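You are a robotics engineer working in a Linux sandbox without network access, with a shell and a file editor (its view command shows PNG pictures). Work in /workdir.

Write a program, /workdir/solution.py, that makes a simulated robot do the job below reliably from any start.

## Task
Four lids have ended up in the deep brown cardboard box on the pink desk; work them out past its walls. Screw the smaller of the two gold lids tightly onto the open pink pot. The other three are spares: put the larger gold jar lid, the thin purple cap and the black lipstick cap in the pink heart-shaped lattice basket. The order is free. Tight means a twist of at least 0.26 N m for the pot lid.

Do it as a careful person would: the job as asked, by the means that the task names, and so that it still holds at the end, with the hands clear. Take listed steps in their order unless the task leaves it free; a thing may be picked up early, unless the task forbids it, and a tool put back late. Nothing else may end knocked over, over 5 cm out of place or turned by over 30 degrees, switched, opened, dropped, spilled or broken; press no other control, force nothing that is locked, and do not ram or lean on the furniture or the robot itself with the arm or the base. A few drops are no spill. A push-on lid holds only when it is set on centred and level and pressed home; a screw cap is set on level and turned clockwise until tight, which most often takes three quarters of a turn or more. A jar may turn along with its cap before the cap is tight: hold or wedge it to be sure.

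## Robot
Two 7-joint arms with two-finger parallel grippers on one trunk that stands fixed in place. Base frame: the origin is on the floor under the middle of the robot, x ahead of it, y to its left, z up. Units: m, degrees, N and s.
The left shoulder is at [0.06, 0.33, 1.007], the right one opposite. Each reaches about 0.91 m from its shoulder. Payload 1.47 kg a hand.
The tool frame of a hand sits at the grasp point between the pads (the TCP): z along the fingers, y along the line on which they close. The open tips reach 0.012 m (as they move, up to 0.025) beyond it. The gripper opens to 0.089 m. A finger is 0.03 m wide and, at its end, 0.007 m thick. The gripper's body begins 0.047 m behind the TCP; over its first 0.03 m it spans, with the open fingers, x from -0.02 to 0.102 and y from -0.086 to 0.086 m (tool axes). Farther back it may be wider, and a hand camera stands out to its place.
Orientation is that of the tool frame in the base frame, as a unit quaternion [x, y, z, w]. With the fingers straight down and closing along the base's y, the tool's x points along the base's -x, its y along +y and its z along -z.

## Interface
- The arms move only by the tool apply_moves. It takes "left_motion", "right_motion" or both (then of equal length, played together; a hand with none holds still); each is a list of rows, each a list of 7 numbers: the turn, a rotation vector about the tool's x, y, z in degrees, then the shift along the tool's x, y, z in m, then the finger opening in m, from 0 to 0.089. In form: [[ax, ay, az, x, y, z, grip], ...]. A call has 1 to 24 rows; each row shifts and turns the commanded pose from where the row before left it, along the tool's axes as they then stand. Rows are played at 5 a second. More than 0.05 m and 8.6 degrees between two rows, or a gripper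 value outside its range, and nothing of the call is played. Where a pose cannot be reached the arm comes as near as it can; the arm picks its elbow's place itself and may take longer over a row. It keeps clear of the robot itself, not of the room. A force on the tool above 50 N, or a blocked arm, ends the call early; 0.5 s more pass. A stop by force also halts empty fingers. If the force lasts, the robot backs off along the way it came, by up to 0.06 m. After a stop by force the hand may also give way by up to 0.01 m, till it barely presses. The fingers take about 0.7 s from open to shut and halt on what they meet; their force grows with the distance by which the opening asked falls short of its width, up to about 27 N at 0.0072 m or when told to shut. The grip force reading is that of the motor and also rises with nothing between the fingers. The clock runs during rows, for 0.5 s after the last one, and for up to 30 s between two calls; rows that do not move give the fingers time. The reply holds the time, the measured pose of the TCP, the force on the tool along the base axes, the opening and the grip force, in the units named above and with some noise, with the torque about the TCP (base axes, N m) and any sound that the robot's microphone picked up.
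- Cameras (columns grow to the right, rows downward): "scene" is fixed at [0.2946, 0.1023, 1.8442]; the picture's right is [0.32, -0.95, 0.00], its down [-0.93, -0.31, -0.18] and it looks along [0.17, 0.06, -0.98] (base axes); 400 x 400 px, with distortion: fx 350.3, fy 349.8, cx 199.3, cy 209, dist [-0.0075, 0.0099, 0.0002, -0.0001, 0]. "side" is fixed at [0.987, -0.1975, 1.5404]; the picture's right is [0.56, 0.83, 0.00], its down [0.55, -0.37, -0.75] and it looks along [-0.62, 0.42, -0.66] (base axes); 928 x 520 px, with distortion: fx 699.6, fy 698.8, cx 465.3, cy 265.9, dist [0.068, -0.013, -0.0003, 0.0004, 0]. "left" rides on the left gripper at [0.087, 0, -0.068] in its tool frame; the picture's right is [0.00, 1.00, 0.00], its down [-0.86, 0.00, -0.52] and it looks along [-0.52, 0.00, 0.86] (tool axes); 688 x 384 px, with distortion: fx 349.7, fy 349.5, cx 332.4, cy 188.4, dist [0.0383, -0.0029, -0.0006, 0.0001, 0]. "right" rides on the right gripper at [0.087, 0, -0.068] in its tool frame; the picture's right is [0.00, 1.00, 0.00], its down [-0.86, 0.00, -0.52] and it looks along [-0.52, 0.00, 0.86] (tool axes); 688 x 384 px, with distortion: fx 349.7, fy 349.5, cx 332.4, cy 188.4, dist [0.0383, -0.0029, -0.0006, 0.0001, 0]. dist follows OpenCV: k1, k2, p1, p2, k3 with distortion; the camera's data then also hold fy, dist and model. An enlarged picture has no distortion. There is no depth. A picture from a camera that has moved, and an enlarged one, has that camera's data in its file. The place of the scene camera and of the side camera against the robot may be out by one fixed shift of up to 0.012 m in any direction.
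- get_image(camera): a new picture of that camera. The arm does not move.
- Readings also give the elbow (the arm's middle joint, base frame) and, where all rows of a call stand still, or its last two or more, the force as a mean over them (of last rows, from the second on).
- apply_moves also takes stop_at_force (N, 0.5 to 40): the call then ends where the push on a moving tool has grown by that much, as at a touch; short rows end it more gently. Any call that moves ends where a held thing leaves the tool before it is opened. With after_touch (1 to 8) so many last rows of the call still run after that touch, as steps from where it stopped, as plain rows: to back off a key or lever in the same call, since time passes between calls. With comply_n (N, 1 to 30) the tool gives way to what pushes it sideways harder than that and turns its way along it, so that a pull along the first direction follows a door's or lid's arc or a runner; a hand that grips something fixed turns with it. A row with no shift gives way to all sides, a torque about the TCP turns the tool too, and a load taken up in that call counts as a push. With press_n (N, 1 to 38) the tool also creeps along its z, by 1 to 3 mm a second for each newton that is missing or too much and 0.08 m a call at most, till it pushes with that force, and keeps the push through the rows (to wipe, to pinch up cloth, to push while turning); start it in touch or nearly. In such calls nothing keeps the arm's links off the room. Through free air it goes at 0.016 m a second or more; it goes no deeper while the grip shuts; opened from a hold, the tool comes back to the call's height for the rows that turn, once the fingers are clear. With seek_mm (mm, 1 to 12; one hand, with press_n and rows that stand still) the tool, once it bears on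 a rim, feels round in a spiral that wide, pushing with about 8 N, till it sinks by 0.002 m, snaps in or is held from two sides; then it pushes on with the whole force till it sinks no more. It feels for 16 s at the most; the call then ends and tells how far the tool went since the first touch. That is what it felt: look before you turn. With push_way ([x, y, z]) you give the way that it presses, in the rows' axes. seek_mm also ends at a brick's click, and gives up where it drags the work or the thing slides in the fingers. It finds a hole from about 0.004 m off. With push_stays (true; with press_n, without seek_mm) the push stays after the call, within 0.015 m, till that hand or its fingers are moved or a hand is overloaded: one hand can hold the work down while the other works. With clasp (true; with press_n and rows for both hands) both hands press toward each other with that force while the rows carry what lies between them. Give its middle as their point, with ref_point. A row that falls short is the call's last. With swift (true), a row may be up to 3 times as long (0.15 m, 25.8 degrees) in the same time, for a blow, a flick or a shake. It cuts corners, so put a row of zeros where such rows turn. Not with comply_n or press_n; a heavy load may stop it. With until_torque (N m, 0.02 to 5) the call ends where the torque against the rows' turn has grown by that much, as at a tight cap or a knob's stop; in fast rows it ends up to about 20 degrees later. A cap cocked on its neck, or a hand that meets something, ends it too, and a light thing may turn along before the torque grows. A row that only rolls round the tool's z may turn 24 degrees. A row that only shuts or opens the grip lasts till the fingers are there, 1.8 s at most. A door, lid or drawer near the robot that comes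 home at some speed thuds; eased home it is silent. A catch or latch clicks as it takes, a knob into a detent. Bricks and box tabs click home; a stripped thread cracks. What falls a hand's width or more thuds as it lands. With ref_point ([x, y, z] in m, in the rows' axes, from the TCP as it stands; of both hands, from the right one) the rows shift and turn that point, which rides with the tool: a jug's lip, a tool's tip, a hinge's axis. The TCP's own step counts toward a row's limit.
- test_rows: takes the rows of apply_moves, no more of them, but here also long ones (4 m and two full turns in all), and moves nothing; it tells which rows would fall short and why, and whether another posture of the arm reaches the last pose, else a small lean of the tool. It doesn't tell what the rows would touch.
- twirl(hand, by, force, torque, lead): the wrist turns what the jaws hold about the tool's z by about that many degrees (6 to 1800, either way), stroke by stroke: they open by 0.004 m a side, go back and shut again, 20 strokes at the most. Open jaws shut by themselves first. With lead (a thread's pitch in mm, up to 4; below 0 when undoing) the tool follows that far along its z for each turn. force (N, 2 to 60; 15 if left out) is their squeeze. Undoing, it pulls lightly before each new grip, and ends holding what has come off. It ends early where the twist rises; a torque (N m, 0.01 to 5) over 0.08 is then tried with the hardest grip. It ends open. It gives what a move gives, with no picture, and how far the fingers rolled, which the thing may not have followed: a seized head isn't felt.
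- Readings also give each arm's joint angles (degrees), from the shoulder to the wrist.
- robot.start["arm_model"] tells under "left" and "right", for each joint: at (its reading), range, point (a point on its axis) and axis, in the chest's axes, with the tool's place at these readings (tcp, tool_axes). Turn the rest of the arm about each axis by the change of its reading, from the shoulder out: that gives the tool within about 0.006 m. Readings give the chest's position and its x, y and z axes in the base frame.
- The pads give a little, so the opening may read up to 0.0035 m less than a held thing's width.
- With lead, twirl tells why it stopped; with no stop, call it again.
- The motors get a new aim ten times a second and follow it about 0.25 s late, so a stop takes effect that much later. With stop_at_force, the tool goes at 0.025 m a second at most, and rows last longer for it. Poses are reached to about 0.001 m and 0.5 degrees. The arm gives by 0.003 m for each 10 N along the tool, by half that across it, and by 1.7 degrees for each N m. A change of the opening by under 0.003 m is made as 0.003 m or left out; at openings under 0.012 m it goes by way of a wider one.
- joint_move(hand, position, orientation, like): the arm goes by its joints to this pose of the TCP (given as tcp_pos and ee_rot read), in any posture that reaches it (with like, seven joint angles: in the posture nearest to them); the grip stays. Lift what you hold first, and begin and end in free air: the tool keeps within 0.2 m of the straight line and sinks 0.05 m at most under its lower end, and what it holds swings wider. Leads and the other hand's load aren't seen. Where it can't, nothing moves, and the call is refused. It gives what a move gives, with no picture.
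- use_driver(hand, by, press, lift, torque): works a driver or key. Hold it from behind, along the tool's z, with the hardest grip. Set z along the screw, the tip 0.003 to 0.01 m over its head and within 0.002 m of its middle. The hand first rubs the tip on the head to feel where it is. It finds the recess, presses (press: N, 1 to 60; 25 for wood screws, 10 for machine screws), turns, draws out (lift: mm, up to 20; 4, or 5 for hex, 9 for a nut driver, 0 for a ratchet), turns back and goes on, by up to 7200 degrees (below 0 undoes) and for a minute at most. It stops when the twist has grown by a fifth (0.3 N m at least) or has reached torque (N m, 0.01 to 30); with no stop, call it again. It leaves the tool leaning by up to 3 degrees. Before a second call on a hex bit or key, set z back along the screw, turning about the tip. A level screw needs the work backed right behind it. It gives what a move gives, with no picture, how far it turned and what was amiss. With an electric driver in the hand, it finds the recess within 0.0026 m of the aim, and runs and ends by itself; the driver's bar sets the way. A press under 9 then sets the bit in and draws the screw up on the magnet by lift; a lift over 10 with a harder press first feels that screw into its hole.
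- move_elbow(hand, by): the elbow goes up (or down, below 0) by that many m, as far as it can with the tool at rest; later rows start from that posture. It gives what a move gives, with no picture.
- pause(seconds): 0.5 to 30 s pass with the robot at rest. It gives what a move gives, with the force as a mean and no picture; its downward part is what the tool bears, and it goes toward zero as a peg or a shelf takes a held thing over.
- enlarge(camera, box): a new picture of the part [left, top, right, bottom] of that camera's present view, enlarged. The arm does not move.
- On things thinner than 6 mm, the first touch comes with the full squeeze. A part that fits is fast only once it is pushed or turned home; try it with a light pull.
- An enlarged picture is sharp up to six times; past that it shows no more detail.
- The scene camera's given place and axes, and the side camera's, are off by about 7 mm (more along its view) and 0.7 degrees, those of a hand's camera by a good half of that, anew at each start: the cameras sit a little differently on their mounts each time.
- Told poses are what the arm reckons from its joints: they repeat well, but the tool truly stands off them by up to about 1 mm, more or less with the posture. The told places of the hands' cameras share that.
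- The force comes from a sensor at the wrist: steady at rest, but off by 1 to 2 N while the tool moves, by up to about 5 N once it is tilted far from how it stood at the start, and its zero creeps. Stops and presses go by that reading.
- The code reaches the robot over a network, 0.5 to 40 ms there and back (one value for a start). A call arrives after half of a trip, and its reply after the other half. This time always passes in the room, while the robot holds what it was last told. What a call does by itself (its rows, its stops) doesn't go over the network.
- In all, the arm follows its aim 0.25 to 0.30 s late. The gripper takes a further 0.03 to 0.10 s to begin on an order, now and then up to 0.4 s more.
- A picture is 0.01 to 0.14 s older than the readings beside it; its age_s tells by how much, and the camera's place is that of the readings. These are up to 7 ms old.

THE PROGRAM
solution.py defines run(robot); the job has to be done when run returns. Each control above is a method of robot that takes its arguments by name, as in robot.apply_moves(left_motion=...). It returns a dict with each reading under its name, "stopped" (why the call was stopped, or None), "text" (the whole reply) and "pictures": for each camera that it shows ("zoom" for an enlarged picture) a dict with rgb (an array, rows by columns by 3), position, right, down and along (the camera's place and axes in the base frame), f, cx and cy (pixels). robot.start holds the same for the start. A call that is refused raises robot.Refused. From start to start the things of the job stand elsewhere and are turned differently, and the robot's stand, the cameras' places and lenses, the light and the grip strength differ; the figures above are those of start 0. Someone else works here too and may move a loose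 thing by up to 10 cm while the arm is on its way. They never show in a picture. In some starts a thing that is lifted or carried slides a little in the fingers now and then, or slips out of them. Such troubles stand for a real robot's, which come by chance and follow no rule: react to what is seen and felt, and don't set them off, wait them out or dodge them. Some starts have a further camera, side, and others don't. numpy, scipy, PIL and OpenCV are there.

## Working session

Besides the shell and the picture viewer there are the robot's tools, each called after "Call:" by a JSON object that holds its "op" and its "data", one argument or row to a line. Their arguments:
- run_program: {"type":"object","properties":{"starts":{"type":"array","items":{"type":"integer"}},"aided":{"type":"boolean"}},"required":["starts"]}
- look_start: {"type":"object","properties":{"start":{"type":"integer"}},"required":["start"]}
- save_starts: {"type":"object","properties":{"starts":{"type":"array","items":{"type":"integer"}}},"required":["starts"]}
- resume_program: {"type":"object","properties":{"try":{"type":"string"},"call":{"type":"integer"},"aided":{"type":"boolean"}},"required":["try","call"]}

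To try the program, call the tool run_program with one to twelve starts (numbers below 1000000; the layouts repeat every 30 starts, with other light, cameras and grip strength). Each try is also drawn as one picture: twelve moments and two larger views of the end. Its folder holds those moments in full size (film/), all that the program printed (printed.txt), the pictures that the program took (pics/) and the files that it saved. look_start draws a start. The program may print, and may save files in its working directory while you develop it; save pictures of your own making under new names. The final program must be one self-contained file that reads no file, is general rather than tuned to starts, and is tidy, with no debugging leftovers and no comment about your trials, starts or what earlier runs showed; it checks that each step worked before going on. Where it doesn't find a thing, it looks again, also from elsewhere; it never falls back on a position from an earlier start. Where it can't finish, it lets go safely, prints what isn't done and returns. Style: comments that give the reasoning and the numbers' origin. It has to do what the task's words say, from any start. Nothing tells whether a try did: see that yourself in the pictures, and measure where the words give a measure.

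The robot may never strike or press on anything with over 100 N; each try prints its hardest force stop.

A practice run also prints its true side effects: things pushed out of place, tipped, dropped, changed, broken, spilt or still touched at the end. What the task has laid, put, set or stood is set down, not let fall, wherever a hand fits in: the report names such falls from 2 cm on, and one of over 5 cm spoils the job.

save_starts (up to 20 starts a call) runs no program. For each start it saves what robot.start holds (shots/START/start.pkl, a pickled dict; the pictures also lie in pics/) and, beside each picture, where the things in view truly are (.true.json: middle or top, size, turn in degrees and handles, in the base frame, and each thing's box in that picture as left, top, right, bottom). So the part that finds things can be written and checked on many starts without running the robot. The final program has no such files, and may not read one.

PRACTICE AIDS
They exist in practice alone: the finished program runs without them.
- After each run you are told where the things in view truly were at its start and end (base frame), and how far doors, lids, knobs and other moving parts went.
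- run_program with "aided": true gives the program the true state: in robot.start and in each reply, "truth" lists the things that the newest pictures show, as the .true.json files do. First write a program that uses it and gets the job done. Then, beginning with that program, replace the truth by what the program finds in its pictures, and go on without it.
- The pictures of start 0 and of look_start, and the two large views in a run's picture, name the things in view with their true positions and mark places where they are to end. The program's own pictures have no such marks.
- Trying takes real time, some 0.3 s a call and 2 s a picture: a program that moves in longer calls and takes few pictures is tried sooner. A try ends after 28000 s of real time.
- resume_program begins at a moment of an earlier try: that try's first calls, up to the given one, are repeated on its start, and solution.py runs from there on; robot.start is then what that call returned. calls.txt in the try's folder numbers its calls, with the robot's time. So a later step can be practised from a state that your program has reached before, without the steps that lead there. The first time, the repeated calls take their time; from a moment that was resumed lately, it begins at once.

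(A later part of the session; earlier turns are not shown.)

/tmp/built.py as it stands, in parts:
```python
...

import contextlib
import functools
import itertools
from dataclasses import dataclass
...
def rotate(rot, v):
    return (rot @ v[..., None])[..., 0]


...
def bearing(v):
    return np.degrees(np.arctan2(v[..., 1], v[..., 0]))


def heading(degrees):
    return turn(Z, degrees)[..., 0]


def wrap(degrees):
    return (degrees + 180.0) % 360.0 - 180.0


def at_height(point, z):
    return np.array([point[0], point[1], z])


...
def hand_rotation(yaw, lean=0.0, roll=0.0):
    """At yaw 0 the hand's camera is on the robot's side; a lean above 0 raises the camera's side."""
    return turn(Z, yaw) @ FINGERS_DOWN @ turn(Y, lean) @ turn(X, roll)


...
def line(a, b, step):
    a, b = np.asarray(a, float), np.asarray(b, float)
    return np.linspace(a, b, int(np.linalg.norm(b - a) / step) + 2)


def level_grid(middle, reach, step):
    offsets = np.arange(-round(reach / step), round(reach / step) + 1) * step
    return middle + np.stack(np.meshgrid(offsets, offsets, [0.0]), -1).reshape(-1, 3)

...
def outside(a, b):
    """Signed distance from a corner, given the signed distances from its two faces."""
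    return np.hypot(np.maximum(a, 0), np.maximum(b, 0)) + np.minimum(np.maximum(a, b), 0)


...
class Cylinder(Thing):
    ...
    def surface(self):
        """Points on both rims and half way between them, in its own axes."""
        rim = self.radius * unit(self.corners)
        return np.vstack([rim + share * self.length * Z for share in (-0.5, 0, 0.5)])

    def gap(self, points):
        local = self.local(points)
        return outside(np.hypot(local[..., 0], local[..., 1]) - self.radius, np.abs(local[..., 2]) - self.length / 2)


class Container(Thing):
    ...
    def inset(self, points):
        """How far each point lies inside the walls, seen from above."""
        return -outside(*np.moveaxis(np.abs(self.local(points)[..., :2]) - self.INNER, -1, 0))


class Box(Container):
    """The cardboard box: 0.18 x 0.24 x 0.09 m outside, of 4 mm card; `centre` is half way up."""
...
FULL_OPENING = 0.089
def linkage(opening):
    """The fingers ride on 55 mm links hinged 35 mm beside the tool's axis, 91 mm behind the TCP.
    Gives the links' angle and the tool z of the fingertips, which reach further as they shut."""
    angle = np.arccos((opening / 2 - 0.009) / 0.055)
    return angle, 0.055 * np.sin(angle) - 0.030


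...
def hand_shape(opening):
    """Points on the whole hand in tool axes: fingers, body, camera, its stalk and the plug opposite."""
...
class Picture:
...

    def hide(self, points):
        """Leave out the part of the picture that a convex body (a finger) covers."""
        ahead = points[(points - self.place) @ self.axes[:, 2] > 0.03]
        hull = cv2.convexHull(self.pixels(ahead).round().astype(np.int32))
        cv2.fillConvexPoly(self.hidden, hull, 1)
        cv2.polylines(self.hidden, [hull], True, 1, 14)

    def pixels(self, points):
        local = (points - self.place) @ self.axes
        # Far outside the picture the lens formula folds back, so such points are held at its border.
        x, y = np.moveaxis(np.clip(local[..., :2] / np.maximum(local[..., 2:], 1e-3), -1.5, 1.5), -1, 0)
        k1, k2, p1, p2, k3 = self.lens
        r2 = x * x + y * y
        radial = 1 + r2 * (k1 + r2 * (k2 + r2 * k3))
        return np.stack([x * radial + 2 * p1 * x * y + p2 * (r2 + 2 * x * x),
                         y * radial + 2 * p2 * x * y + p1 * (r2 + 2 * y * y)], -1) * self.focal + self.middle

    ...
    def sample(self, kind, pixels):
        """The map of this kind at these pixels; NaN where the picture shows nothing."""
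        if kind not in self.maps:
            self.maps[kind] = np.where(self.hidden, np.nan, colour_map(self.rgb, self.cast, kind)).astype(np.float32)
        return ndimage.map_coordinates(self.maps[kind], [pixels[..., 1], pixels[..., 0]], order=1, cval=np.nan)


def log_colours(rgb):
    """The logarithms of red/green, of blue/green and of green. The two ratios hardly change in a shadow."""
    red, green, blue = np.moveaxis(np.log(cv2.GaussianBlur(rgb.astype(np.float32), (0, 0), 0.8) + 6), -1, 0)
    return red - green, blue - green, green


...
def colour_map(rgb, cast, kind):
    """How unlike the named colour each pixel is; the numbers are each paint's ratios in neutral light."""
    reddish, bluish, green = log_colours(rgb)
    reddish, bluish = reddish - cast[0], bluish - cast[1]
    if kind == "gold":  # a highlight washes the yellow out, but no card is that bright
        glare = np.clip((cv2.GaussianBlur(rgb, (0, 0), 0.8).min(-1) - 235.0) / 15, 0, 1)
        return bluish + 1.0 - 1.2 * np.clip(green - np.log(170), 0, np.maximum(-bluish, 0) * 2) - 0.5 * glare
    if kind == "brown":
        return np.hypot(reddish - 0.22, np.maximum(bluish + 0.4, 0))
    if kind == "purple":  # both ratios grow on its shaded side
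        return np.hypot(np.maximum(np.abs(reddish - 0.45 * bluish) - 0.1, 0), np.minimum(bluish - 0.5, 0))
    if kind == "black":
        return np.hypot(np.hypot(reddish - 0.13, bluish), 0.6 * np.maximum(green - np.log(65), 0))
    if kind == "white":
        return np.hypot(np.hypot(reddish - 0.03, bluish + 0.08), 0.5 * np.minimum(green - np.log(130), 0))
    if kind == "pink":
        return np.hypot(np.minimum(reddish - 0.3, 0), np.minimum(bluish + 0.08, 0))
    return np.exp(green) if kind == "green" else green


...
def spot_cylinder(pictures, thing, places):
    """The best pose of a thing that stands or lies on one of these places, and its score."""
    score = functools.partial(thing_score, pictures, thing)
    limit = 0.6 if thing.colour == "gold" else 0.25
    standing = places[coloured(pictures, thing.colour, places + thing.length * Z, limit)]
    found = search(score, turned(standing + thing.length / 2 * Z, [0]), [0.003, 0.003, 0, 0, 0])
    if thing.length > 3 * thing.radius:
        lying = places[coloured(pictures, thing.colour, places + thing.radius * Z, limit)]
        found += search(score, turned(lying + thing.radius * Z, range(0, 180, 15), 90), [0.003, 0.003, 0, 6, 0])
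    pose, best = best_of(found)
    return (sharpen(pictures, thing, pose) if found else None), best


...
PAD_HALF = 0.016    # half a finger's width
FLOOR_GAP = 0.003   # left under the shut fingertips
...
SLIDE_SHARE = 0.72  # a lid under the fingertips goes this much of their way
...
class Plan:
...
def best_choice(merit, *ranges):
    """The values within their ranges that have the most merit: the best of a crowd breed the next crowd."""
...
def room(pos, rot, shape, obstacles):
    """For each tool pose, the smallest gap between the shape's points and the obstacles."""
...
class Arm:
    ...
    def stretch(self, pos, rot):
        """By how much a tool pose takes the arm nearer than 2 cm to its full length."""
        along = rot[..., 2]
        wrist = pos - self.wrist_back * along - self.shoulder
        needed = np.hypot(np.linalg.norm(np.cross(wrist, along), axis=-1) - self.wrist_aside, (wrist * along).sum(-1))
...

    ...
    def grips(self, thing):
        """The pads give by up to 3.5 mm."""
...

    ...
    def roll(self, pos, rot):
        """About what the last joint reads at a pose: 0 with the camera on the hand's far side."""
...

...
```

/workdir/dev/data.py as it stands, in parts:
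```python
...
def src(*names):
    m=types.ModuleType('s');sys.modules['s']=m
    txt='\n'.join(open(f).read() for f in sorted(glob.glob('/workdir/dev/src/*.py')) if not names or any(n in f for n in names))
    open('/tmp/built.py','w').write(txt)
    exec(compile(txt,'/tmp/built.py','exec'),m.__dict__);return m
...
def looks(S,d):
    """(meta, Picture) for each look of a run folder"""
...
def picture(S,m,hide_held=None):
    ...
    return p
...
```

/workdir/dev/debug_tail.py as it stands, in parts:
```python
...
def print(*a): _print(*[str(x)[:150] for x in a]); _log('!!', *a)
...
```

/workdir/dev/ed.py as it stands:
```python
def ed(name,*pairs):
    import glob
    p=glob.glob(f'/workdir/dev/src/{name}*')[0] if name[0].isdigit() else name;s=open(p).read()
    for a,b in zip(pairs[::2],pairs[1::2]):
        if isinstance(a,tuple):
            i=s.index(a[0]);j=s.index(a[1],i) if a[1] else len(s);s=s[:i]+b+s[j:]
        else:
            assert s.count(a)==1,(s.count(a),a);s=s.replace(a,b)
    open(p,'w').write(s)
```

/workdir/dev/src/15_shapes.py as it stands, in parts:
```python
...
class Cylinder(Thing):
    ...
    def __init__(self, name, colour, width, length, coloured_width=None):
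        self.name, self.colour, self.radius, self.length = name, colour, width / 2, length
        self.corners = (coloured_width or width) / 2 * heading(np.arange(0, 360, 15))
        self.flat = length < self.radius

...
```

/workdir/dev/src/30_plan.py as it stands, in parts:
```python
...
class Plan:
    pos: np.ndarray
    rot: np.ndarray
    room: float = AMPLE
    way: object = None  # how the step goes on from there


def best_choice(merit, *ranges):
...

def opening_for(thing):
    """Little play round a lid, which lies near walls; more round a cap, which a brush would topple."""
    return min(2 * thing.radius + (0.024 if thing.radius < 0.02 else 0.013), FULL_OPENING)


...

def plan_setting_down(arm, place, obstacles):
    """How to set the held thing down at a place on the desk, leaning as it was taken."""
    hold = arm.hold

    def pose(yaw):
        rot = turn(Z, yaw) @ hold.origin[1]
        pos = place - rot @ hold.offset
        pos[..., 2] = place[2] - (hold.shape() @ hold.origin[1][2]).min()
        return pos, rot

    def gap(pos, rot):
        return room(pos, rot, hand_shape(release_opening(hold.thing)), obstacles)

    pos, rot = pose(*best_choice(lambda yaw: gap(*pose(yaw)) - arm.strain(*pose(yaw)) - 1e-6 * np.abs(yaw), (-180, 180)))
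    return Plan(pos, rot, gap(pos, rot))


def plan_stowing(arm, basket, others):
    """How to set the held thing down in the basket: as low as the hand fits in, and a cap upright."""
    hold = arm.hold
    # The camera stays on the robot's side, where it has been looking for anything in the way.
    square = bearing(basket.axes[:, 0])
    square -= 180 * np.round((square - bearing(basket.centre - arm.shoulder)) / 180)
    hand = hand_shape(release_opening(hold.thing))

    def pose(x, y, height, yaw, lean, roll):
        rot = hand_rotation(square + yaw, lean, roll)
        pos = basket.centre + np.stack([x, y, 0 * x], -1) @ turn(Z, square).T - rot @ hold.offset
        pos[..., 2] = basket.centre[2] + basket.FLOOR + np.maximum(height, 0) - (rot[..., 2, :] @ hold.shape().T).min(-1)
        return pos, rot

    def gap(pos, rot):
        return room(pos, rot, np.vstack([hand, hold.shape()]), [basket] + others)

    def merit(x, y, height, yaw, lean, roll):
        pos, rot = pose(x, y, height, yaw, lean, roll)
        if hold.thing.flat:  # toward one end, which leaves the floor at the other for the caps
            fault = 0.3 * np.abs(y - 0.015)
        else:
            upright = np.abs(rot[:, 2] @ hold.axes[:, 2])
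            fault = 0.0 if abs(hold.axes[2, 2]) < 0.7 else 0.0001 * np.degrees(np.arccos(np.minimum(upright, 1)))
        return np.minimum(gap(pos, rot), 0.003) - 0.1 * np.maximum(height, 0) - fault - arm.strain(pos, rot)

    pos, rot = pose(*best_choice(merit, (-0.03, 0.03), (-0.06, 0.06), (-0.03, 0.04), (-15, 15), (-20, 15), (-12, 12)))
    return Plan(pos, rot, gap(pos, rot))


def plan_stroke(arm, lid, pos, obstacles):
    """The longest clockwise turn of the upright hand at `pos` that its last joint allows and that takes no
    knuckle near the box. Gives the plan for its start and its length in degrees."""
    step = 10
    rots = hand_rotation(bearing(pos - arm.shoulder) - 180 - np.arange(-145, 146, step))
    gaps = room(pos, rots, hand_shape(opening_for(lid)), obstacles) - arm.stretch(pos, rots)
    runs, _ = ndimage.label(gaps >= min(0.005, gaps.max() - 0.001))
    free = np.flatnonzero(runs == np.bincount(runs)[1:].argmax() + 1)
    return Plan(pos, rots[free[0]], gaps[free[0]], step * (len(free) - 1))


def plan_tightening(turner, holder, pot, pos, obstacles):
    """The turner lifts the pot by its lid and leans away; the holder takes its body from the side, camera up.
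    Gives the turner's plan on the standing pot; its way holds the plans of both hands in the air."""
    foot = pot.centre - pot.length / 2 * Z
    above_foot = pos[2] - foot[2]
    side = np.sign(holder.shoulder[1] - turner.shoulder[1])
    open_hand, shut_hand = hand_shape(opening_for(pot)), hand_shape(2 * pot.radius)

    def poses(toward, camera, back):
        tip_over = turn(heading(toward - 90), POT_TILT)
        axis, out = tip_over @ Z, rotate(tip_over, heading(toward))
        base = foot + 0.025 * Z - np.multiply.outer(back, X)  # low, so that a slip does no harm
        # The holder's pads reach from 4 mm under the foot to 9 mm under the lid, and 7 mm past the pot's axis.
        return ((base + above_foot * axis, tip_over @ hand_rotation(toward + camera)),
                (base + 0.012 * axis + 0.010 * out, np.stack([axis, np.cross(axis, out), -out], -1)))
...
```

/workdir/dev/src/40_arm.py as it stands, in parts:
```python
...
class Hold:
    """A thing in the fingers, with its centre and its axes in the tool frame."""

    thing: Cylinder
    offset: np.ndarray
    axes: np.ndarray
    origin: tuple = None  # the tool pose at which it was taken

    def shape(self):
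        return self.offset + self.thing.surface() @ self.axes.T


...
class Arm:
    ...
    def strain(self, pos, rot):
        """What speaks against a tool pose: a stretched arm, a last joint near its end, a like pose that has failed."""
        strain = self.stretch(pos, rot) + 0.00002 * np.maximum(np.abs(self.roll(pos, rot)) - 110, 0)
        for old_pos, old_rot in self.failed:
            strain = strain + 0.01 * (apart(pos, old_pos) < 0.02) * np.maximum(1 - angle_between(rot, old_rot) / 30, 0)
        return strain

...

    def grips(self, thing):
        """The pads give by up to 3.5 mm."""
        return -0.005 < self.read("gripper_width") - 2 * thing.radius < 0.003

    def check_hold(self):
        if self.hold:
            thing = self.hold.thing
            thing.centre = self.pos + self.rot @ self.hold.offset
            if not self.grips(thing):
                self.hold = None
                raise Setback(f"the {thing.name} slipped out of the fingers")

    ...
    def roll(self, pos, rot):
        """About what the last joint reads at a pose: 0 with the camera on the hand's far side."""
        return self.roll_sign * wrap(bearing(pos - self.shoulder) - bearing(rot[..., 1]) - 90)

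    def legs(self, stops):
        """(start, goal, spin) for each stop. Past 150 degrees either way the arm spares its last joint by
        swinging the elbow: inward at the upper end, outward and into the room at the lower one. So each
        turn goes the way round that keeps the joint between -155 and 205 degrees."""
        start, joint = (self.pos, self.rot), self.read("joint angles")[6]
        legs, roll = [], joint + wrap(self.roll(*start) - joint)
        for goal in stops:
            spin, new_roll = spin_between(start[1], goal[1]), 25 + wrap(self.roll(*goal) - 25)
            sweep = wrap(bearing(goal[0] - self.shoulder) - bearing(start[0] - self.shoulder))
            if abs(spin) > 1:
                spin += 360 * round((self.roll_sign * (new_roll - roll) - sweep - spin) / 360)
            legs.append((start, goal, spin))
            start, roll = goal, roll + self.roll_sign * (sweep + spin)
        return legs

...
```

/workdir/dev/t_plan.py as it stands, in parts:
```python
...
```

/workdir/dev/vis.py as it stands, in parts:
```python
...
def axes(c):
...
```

```bash
cd /workdir/dev; cp -r src /tmp/src_021; cat > /tmp/e1.py <<'EOF'
import sys;sys.path.insert(0,'/workdir/dev')
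from ed import ed
ed('00','import contextlib\n','import contextlib\nimport copy\n')
ed('20',
('    def hide(self, points):','    def pixels('),
'''    def covered_by(self, points):
        """The pixels that a convex body covers."""
        hull = cv2.convexHull(self.pixels(points).round().astype(np.int32))
        return cv2.fillConvexPoly(np.zeros(self.hidden.shape, np.uint8), hull, 1)

    def hide(self, points):
        """Leave out what a finger or a load covers, and 7 pixels round it."""
        ahead = points[(points - self.place) @ self.axes[:, 2] > 0.03]
        self.hidden |= cv2.dilate(self.covered_by(ahead), disc(15))

    def split(self, rim):
        """Two copies: one that shows only what is seen through an opening, one that shows only the rest."""
        through, rest, opening = copy.copy(self), copy.copy(self), self.covered_by(rim)
        through.hidden, through.maps = self.hidden | (1 - opening), {}
        rest.hidden, rest.maps = self.hidden | opening, {}
        return through, rest

''',
'''def log_colours(rgb):''','''def disc(size):
    return cv2.getStructuringElement(cv2.MORPH_ELLIPSE, (size, size))


def log_colours(rgb):''',
'''    reddish, bluish, green = log_colours(rgb)
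    reddish, bluish = reddish - cast[0], bluish - cast[1]
''','''    if kind == "black":  # wipes out the narrow highlight along a glossy cap
        rgb = cv2.morphologyEx(rgb, cv2.MORPH_OPEN, disc(9))
    reddish, bluish, green = log_colours(rgb)
    reddish, bluish = reddish - cast[0], bluish - cast[1]
''',
'''        return np.hypot(np.hypot(reddish - 0.13, bluish), 0.6 * np.maximum(green - np.log(65), 0))
''','''        return np.hypot(reddish - 0.13, bluish) + np.clip(green - np.log(25), 0, 1.6) / 3
''')
ed('25','limit = 0.6 if thing.colour == "gold" else 0.25','limit = {"gold": 0.6, "black": 0.4}.get(thing.colour, 0.25)')
ed('15','''    def gap(self, points):
        return outside(np.abs(self.inset(points) + self.FLOOR / 2)''','''    def rim(self):
        ends = self.centre + (np.sign(self.corners) * [*self.INNER, 0] + self.length / 2 * Z) @ self.axes.T
        return np.vstack([line(a, b, 0.02) for a, b in zip(ends, np.roll(ends, 1, axis=0))])

    def gap(self, points):
        return outside(np.abs(self.inset(points) + self.FLOOR / 2)''')
EOF
python3 /tmp/e1.py
cat > t_map.py <<'EOF'
import sys;sys.path.insert(0,'/workdir/dev')
from data import *
from scipy import ndimage
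S=src();ims=[]
for d in ['021_start0','021_start10','021_start20','020_start5','020_start19','021_start9']:
    L=looks(S,'/workdir/runs/'+d);first=[m for m in L if m['cast'] is None or m['arm']=='right' and not np.any(m['mount'])]
    first=[m for m in L if not np.any(m['mount'])]
    later={m['arm']:m for m in L}
    P=[]
    for m in first:
        m=dict(m,mount=later[m['arm']]['mount'],cast=later[m['arm']]['cast']);P.append(picture(S,m))
    box=S.Box();box.centre,box.axes=L[-1]['things']['box'];lv=L[-1]['level']
    pts=S.level_grid(S.at_height(box.centre,lv),.6,.005).reshape(241,241,3)
    for p in P:
        p.hidden|=p.covered_by(np.vstack([box.rim(),box.rim()-.09*S.Z]))
    U=np.array([p.sample('pink',p.pixels(pts)) for p in P]);n=np.isfinite(U).sum(0);k=(U<.1).sum(0)
    im=np.zeros((241,241,3),np.uint8);im[...,2]=255*k/np.maximum(n,1);im[...,0]=(n==0)*150;im[...,1]=(k>=np.maximum(n/2,1))*120
    im=cv2.resize(im.transpose(1,0,2)[::-1,::-1],None,fx=2,fy=2,interpolation=0);ims.append(im);print(d,len(P))
cv2.imwrite('m.png',np.vstack([np.hstack(ims[:3]),np.hstack(ims[3:])]))
EOF
python3 t_map.py
```

```text
021_start0 14
021_start10 14
021_start20 14
020_start5 14
020_start19 14
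021_start9 14
```

View /workdir/dev/m.png

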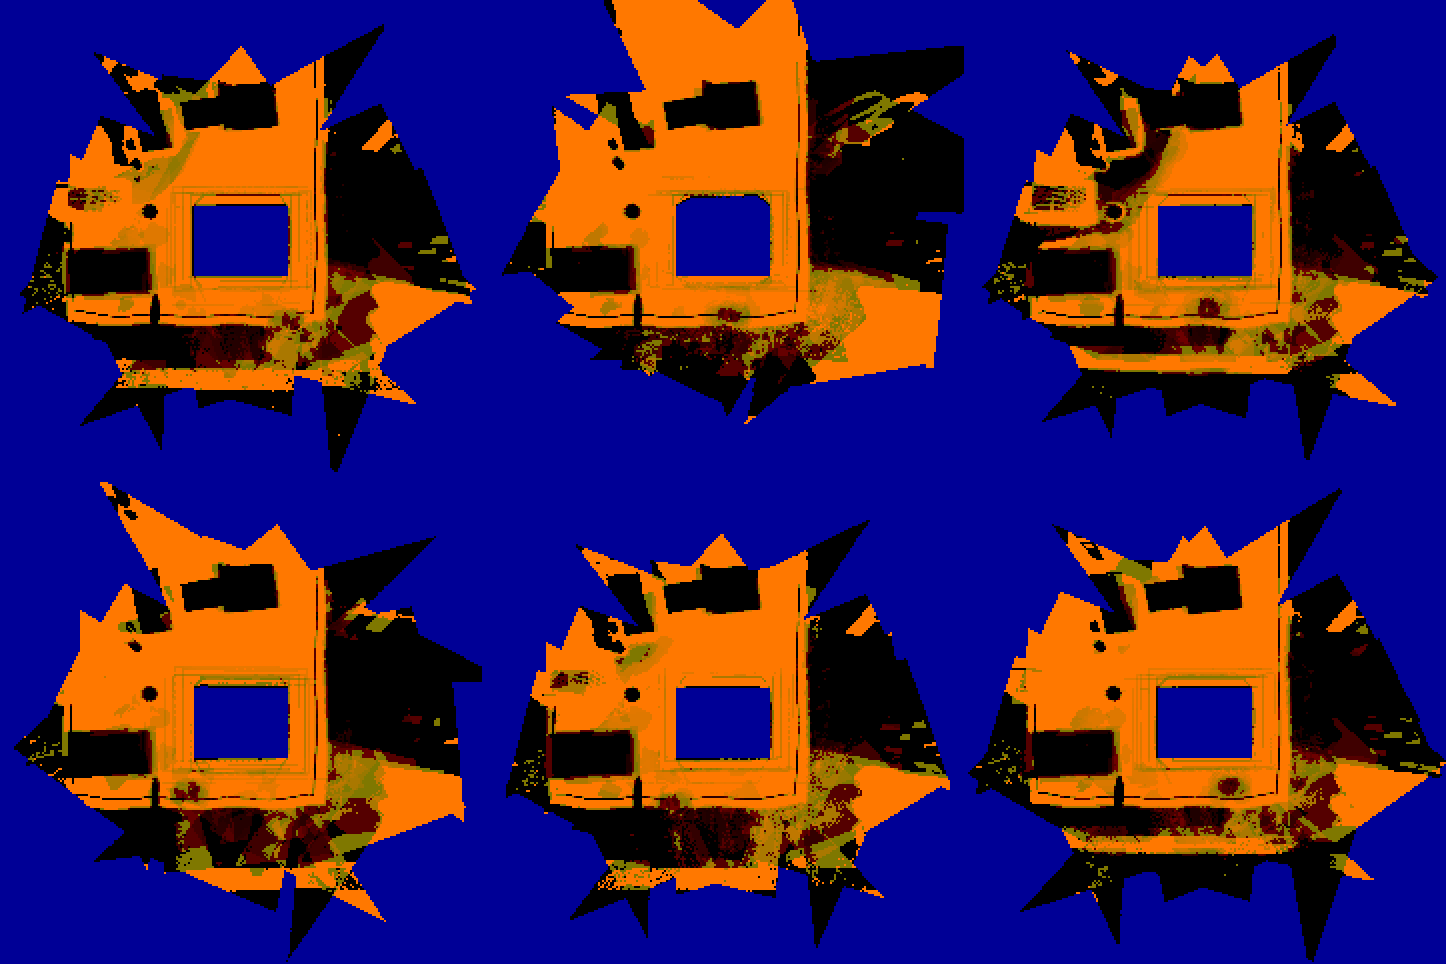

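View /workdir/start0/pics/000_scene.png

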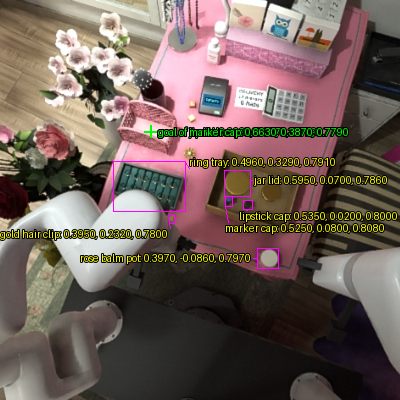

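```bash
cd /workdir/dev; cat > /tmp/e2.py <<'EOF'
import sys;sys.path.insert(0,'/workdir/dev')
from ed import ed
ed('20','''    if kind == "pink":
''','''    if kind == "desk":  # glare fades its pink toward white
        least = 0.35 * np.clip((np.log(200) - green) / 0.5, 0, 1)
        return np.hypot(np.minimum(reddish - least, 0), np.maximum(np.abs(bluish - reddish / 5) - 0.08, 0))
    if kind == "pink":
''')
EOF
python3 /tmp/e2.py; sed -i "s/p.sample('pink'/p.sample('desk'/; s/U<.1/U<.08/" t_map.py; python3 t_map.py
```

```text
021_start0 14
021_start10 14
021_start20 14
020_start5 14
020_start19 14
021_start9 14
```

View /workdir/dev/m.png

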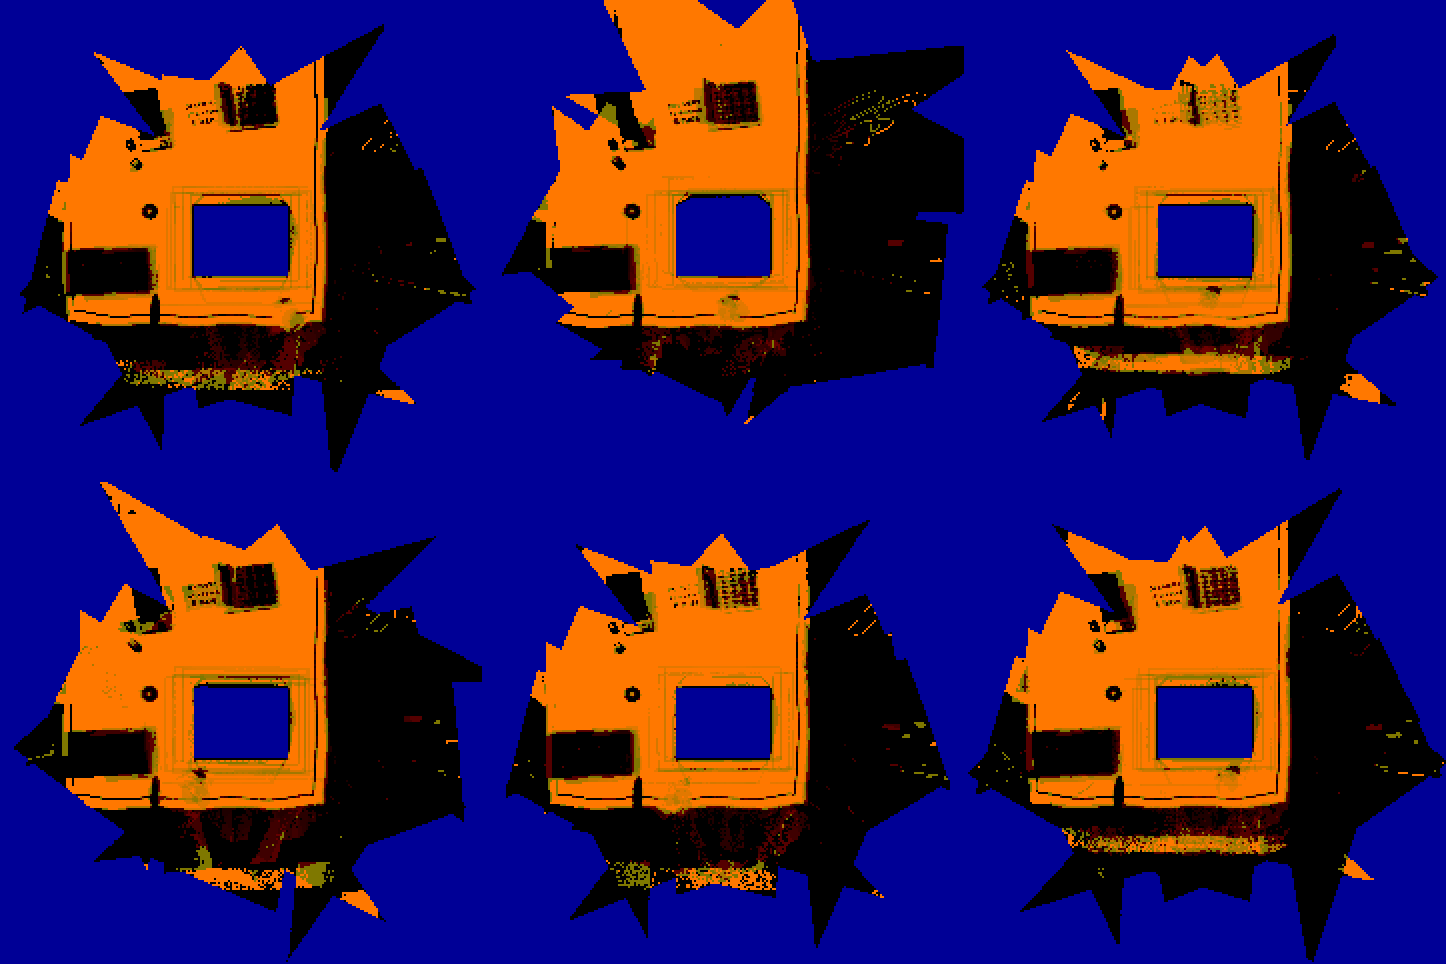

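```bash
cd /workdir/dev; cat /tmp/t3.py; cat > /tmp/e3.py <<'EOF'
import sys;sys.path.insert(0,'/workdir/dev')
from ed import ed
ed('15','''        self.name, self.colour, self.radius, self.length = name, colour, width / 2, length
''','''        self.name, self.colour, self.width, self.radius, self.length = name, colour, width, width / 2, length
''')
ed('30','''    way: object = None  # how the step goes on from there
''','''    way: object = None  # how the step goes on from there
    width: float = 0.0  # of what comes between the pads
''',
('def opening_for(thing):','def plan_setting_down'),
'''def opening_for(width):
    """Little play round a lid, which lies near walls; more round a cap, which a brush would topple."""
    return min(width + (0.024 if width < 0.03 else 0.013), FULL_OPENING)


def release_opening(width):
    return min(width + 0.007, FULL_OPENING)


def pad_point(rot, opening, across, beside=0.0):
    """From the TCP to a point on the fingertips' end."""
    return rotate(rot, linkage(opening)[1] * Z + np.multiply.outer(across, X) + np.multiply.outer(beside, Y))


def low_side(rot, axis):
    """-1 to 1: which way along this tool axis is downhill, if it slopes by 5 degrees or more."""
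    return np.clip(-rot[..., 2, axis] / np.sin(np.radians(5)), -1, 1)


def in_line(cap, yaw, by_ends):
    """Of the two yaws at which the fingers shut across a lying cap, or on its ends, the one that `yaw` picks."""
    return bearing(cap.axes[:, 2]) + 180 * np.round(yaw / 180) + 90 * by_ends


def grasp_pose(thing, width, yaw, lean, aside):
    """The fingers shut level. On a lying cap they may be set `aside`, to keep off a wall."""
    if thing.lying:
        yaw = in_line(thing, yaw, width == thing.length)
    rot = hand_rotation(yaw, lean)
    if not (thing.flat or thing.lying):  # by its top 15 mm, which keeps the hand high at the basket
        return at_height(thing.centre, thing.top - 0.008) - rot @ ((linkage(width)[1] - 0.007) * Z), rot
    # The pads' lowest corners go almost to the floor, and 3 mm past the line on which they meet the thing.
    pos = thing.centre - pad_point(rot, width, (PAD_HALF - 0.0035) * low_side(rot, 0)) + aside[..., None] * heading(yaw)
    pos[..., 2] = 2 * thing.centre[2] - thing.top + FLOOR_GAP - pad_point(rot, width, PAD_HALF * low_side(rot, 0))[..., 2]
    return pos, rot


def cover(cap, width, pos, rot):
    """How far the pads reach over a lying cap's axis, or over the upper half of its ends."""
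    if width == cap.length:
        spots = cap.centre + cap.radius / 2 * Z
    else:
        spots = cap.centre + np.outer([-0.3, -0.15, 0, 0.15, 0.3], cap.length * cap.axes[:, 2])
    x, _, z = np.moveaxis((spots - pos[:, None]) @ rot, -1, 0)
    return np.minimum(PAD_HALF - np.abs(x), linkage(width)[1] - z).max(-1)


def sliding_cost(thing, way, obstacles):
    """What speaks against sliding a thing: the distance, things that it would brush, walls that it would cross."""
    gap = np.min([room(thing.centre + share * way, thing.axes, thing.surface(), obstacles) for share in (0.4, 0.7, 1)], axis=0)
    there = (thing.centre + way)[:, None] + thing.surface() @ thing.axes.T
    through = sum(np.maximum(-np.sign(walls.inset(thing.centre)) * walls.inset(there), 0).max(1)
                  for walls in obstacles if isinstance(walls, Container))
    return 0.02 * np.linalg.norm(way, axis=1) + np.maximum(0.008 - gap, 0) + 2 * through


def plan_grasp(arm, thing, obstacles, leans, slack=0.0):
    """`leans` holds the least, the best and the most lean with which the thing can be put down again.
    With `slack` the plan's way tells where to slide it first; a lying cap only slides along its axis."""
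    def shift(x, y):
        return np.multiply.outer(x, thing.axes[:, 2]) if thing.lying else np.stack([x, y, 0 * x], -1)

    def gap(width, pos, rot):
        return room(pos, rot, hand_shape(opening_for(width)), obstacles)

    def merit(width, x, y, yaw, lean, aside):
        pos, rot = grasp_pose(thing, width, yaw, lean, aside)
        way = shift(x, y)
        cost = 0.0003 * np.abs(lean - leans[1]) + arm.strain(pos + way, rot)
        if thing.lying:  # across it the hand stays narrower, and goes deeper into the basket
            cost += 2 * np.maximum(0.004 - cover(thing, width, pos, rot), 0) + 0.05 * np.abs(aside) + 0.05 * width
        if slack:
            cost += sliding_cost(thing, way, obstacles)
        return gap(width, pos + way, rot) - cost

    ranges = (-slack, slack), (-slack, slack), (-90, 270), leans[::2], np.array([-0.03, 0.03]) * thing.lying
    choices = [(width, best_choice(functools.partial(merit, width), *ranges))
               for width in [thing.width] + [thing.length] * bool(thing.lying)]
    width, (x, y, *angles) = max(choices, key=lambda choice: merit(choice[0], *choice[1][:, None])[0])
    pos, rot = grasp_pose(thing, width, *angles)
    return Plan(pos + shift(x, y), rot, gap(width, pos + shift(x, y), rot), shift(x, y), width)


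def plan_slide(arm, thing, obstacles, leans):
    """How to set the shut fingertips on a thing so that they stay on it, and clear of the rest, all the way."""
    way = plan_grasp(arm, thing, obstacles, leans, slack=0.06).way / SLIDE_SHARE

    def contact(x, y):
        return np.multiply.outer(x, thing.axes[:, 2]) if thing.lying else np.stack([x, y, 0 * x], -1)

    def pose(x, y, yaw, lean, roll):
        # A lid bears their lowest corner. On a cap they lie crosswise, which leaves it some way to roll.
        rot = hand_rotation(in_line(thing, yaw, True) if thing.lying else yaw, lean, roll)
        across = 0.4 * y if thing.lying else PAD_HALF * low_side(rot, 0)
        return at_height(thing.centre, thing.top) + contact(x, y) - pad_point(rot, 0.0, across, 0.007 * low_side(rot, 1)), rot

    def gap(pos, rot):
        return np.min([room(pos + share * way, rot, hand_shape(0.0), obstacles) for share in (0, 0.5, 1)], axis=0)

    def merit(x, y, yaw, lean, roll):
        pos, rot = pose(x, y, yaw, lean, roll)
        off_middle = np.maximum(*(np.linalg.norm(contact(x, y) + slip, axis=1) for slip in (0, (1 - SLIDE_SHARE) * way)))
        off_edge = np.maximum(off_middle - max(thing.radius - 0.01, thing.length / 2 - 0.003), 0)
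        return (gap(pos, rot) - 0.0002 * (np.abs(lean) + np.abs(roll)) - 0.1 * off_middle - off_edge
                - 0.05 * np.abs(y) * thing.lying - arm.strain(pos, rot) - arm.strain(pos + way, rot))

    tilts = ((-15, 15), (-30, 30)) if thing.lying else ((0, 35), (0, 0))
    pos, rot = pose(*best_choice(merit, (-0.025, 0.025), (-0.025, 0.025), (-90, 270), *tilts))
    return Plan(pos, rot, gap(pos, rot), way)


''',
'hand_shape(release_opening(hold.thing)), obstacles)','hand_shape(release_opening(hold.width)), obstacles)',
'hand = hand_shape(release_opening(hold.thing))','hand = hand_shape(release_opening(hold.width))',
'''        return np.minimum(gap(pos, rot), 0.003) - 0.1 * np.maximum(height, 0) - fault - arm.strain(pos, rot)
''','''        least = np.minimum(gap(pos, rot), 0.003)
        return least - 4 * np.maximum(0.002 - least, 0) - 0.1 * np.maximum(height, 0) - fault - arm.strain(pos, rot)
''',
'hand_shape(opening_for(lid)), obstacles) - arm','hand_shape(opening_for(lid.width)), obstacles) - arm',
'hand_shape(opening_for(pot)), hand_shape(2 * pot.radius)','hand_shape(opening_for(pot.width)), hand_shape(pot.width)')
ed('40','''    axes: np.ndarray
    origin''','''    axes: np.ndarray
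    width: float
    origin''',
('        strain = self.stretch(pos, rot) + 0.00002','        for old_pos'),
'''        stretch, roll = self.stretch(pos, rot), self.roll(pos, rot)
        strain = (25 * stretch**2 + 10 * np.maximum(stretch - 0.012, 0)
                  + 0.00002 * np.maximum(np.abs(roll) - 110, 0) + 0.0002 * np.maximum(roll - 180, 0))
''',
'''    def grips(self, thing):''','''    def grips(self, width):''',
'''- 2 * thing.radius < 0.003''','''- width < 0.003''',
'''if not self.grips(thing):''','''if not self.grips(self.hold.width):''',
'''        return self.roll_sign * wrap(bearing(pos - self.shoulder) - bearing(rot[..., 1]) - 90)''',
'''        return 25 + wrap(self.roll_sign * (bearing(pos - self.shoulder) - bearing(rot[..., 1]) - 90) - 25)''',
'25 + wrap(self.roll(*goal) - 25)','self.roll(*goal)')
EOF
python3 /tmp/e3.py
```

```text
import sys;sys.path.insert(0,'/workdir/dev')
from t_plan import *
d=desk(10);L,Rr=d.arms
dd=[r for r in RUNS if r.endswith('start10')][0]
d.first_views=calibrated(S,dd,'right')+calibrated(S,dd,'left')
place=d.bare_place();print('bare',place)
back=np.degrees(L.stretch(d.basket.centre+.08*S.Z,S.FINGERS_DOWN)/L.wrist_back);print(back)
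for t in (d.jar_lid,*d.caps):
    if t.flat: t.centre=t.centre+[-.02,-.03,0]
    p=S.plan_grasp(Rr,t,d.known(t),(0,0,35) if t.flat else (-30,0,35));print(t.name,p.pos,ang(p.rot),p.room,Rr.stretch(p.pos,p.rot))
    Rr.hold=S.Hold(t,(t.centre-p.pos)@p.rot,p.rot.T@t.axes,(p.pos,p.rot));t.axes=None
    q=S.plan_setting_down(Rr,place,d.known());print('  down',q.pos,ang(q.rot),q.room,Rr.stretch(q.pos,q.rot))
    t.centre=q.pos+q.rot@Rr.hold.offset;d.settle(t,q.rot@Rr.hold.axes);print('  ',t.centre)
    p=S.plan_grasp(L,t,d.known(t),np.array([-2,0,8])+32-back if t.flat else (-30,-back,35));print('  left',p.pos,ang(p.rot),p.room,L.stretch(p.pos,p.rot))
    L.hold=S.Hold(t,(t.centre-p.pos)@p.rot,p.rot.T@t.axes,(p.pos,p.rot));t.axes=None
    q=S.plan_stowing(L,d.basket,d.known(d.basket));low=(q.pos+L.hold.shape()@q.rot.T)[:,2].min()-.779
    print('  stow',q.pos,ang(q.rot),q.room,L.stretch(q.pos,q.rot),'drop',low,'tilt',np.degrees(np.arccos((q.rot@L.hold.axes)[2,2])))
    t.centre=q.pos+q.rot@L.hold.offset;d.settle(t,q.rot@L.hold.axes);print('  ',t.centre)
```

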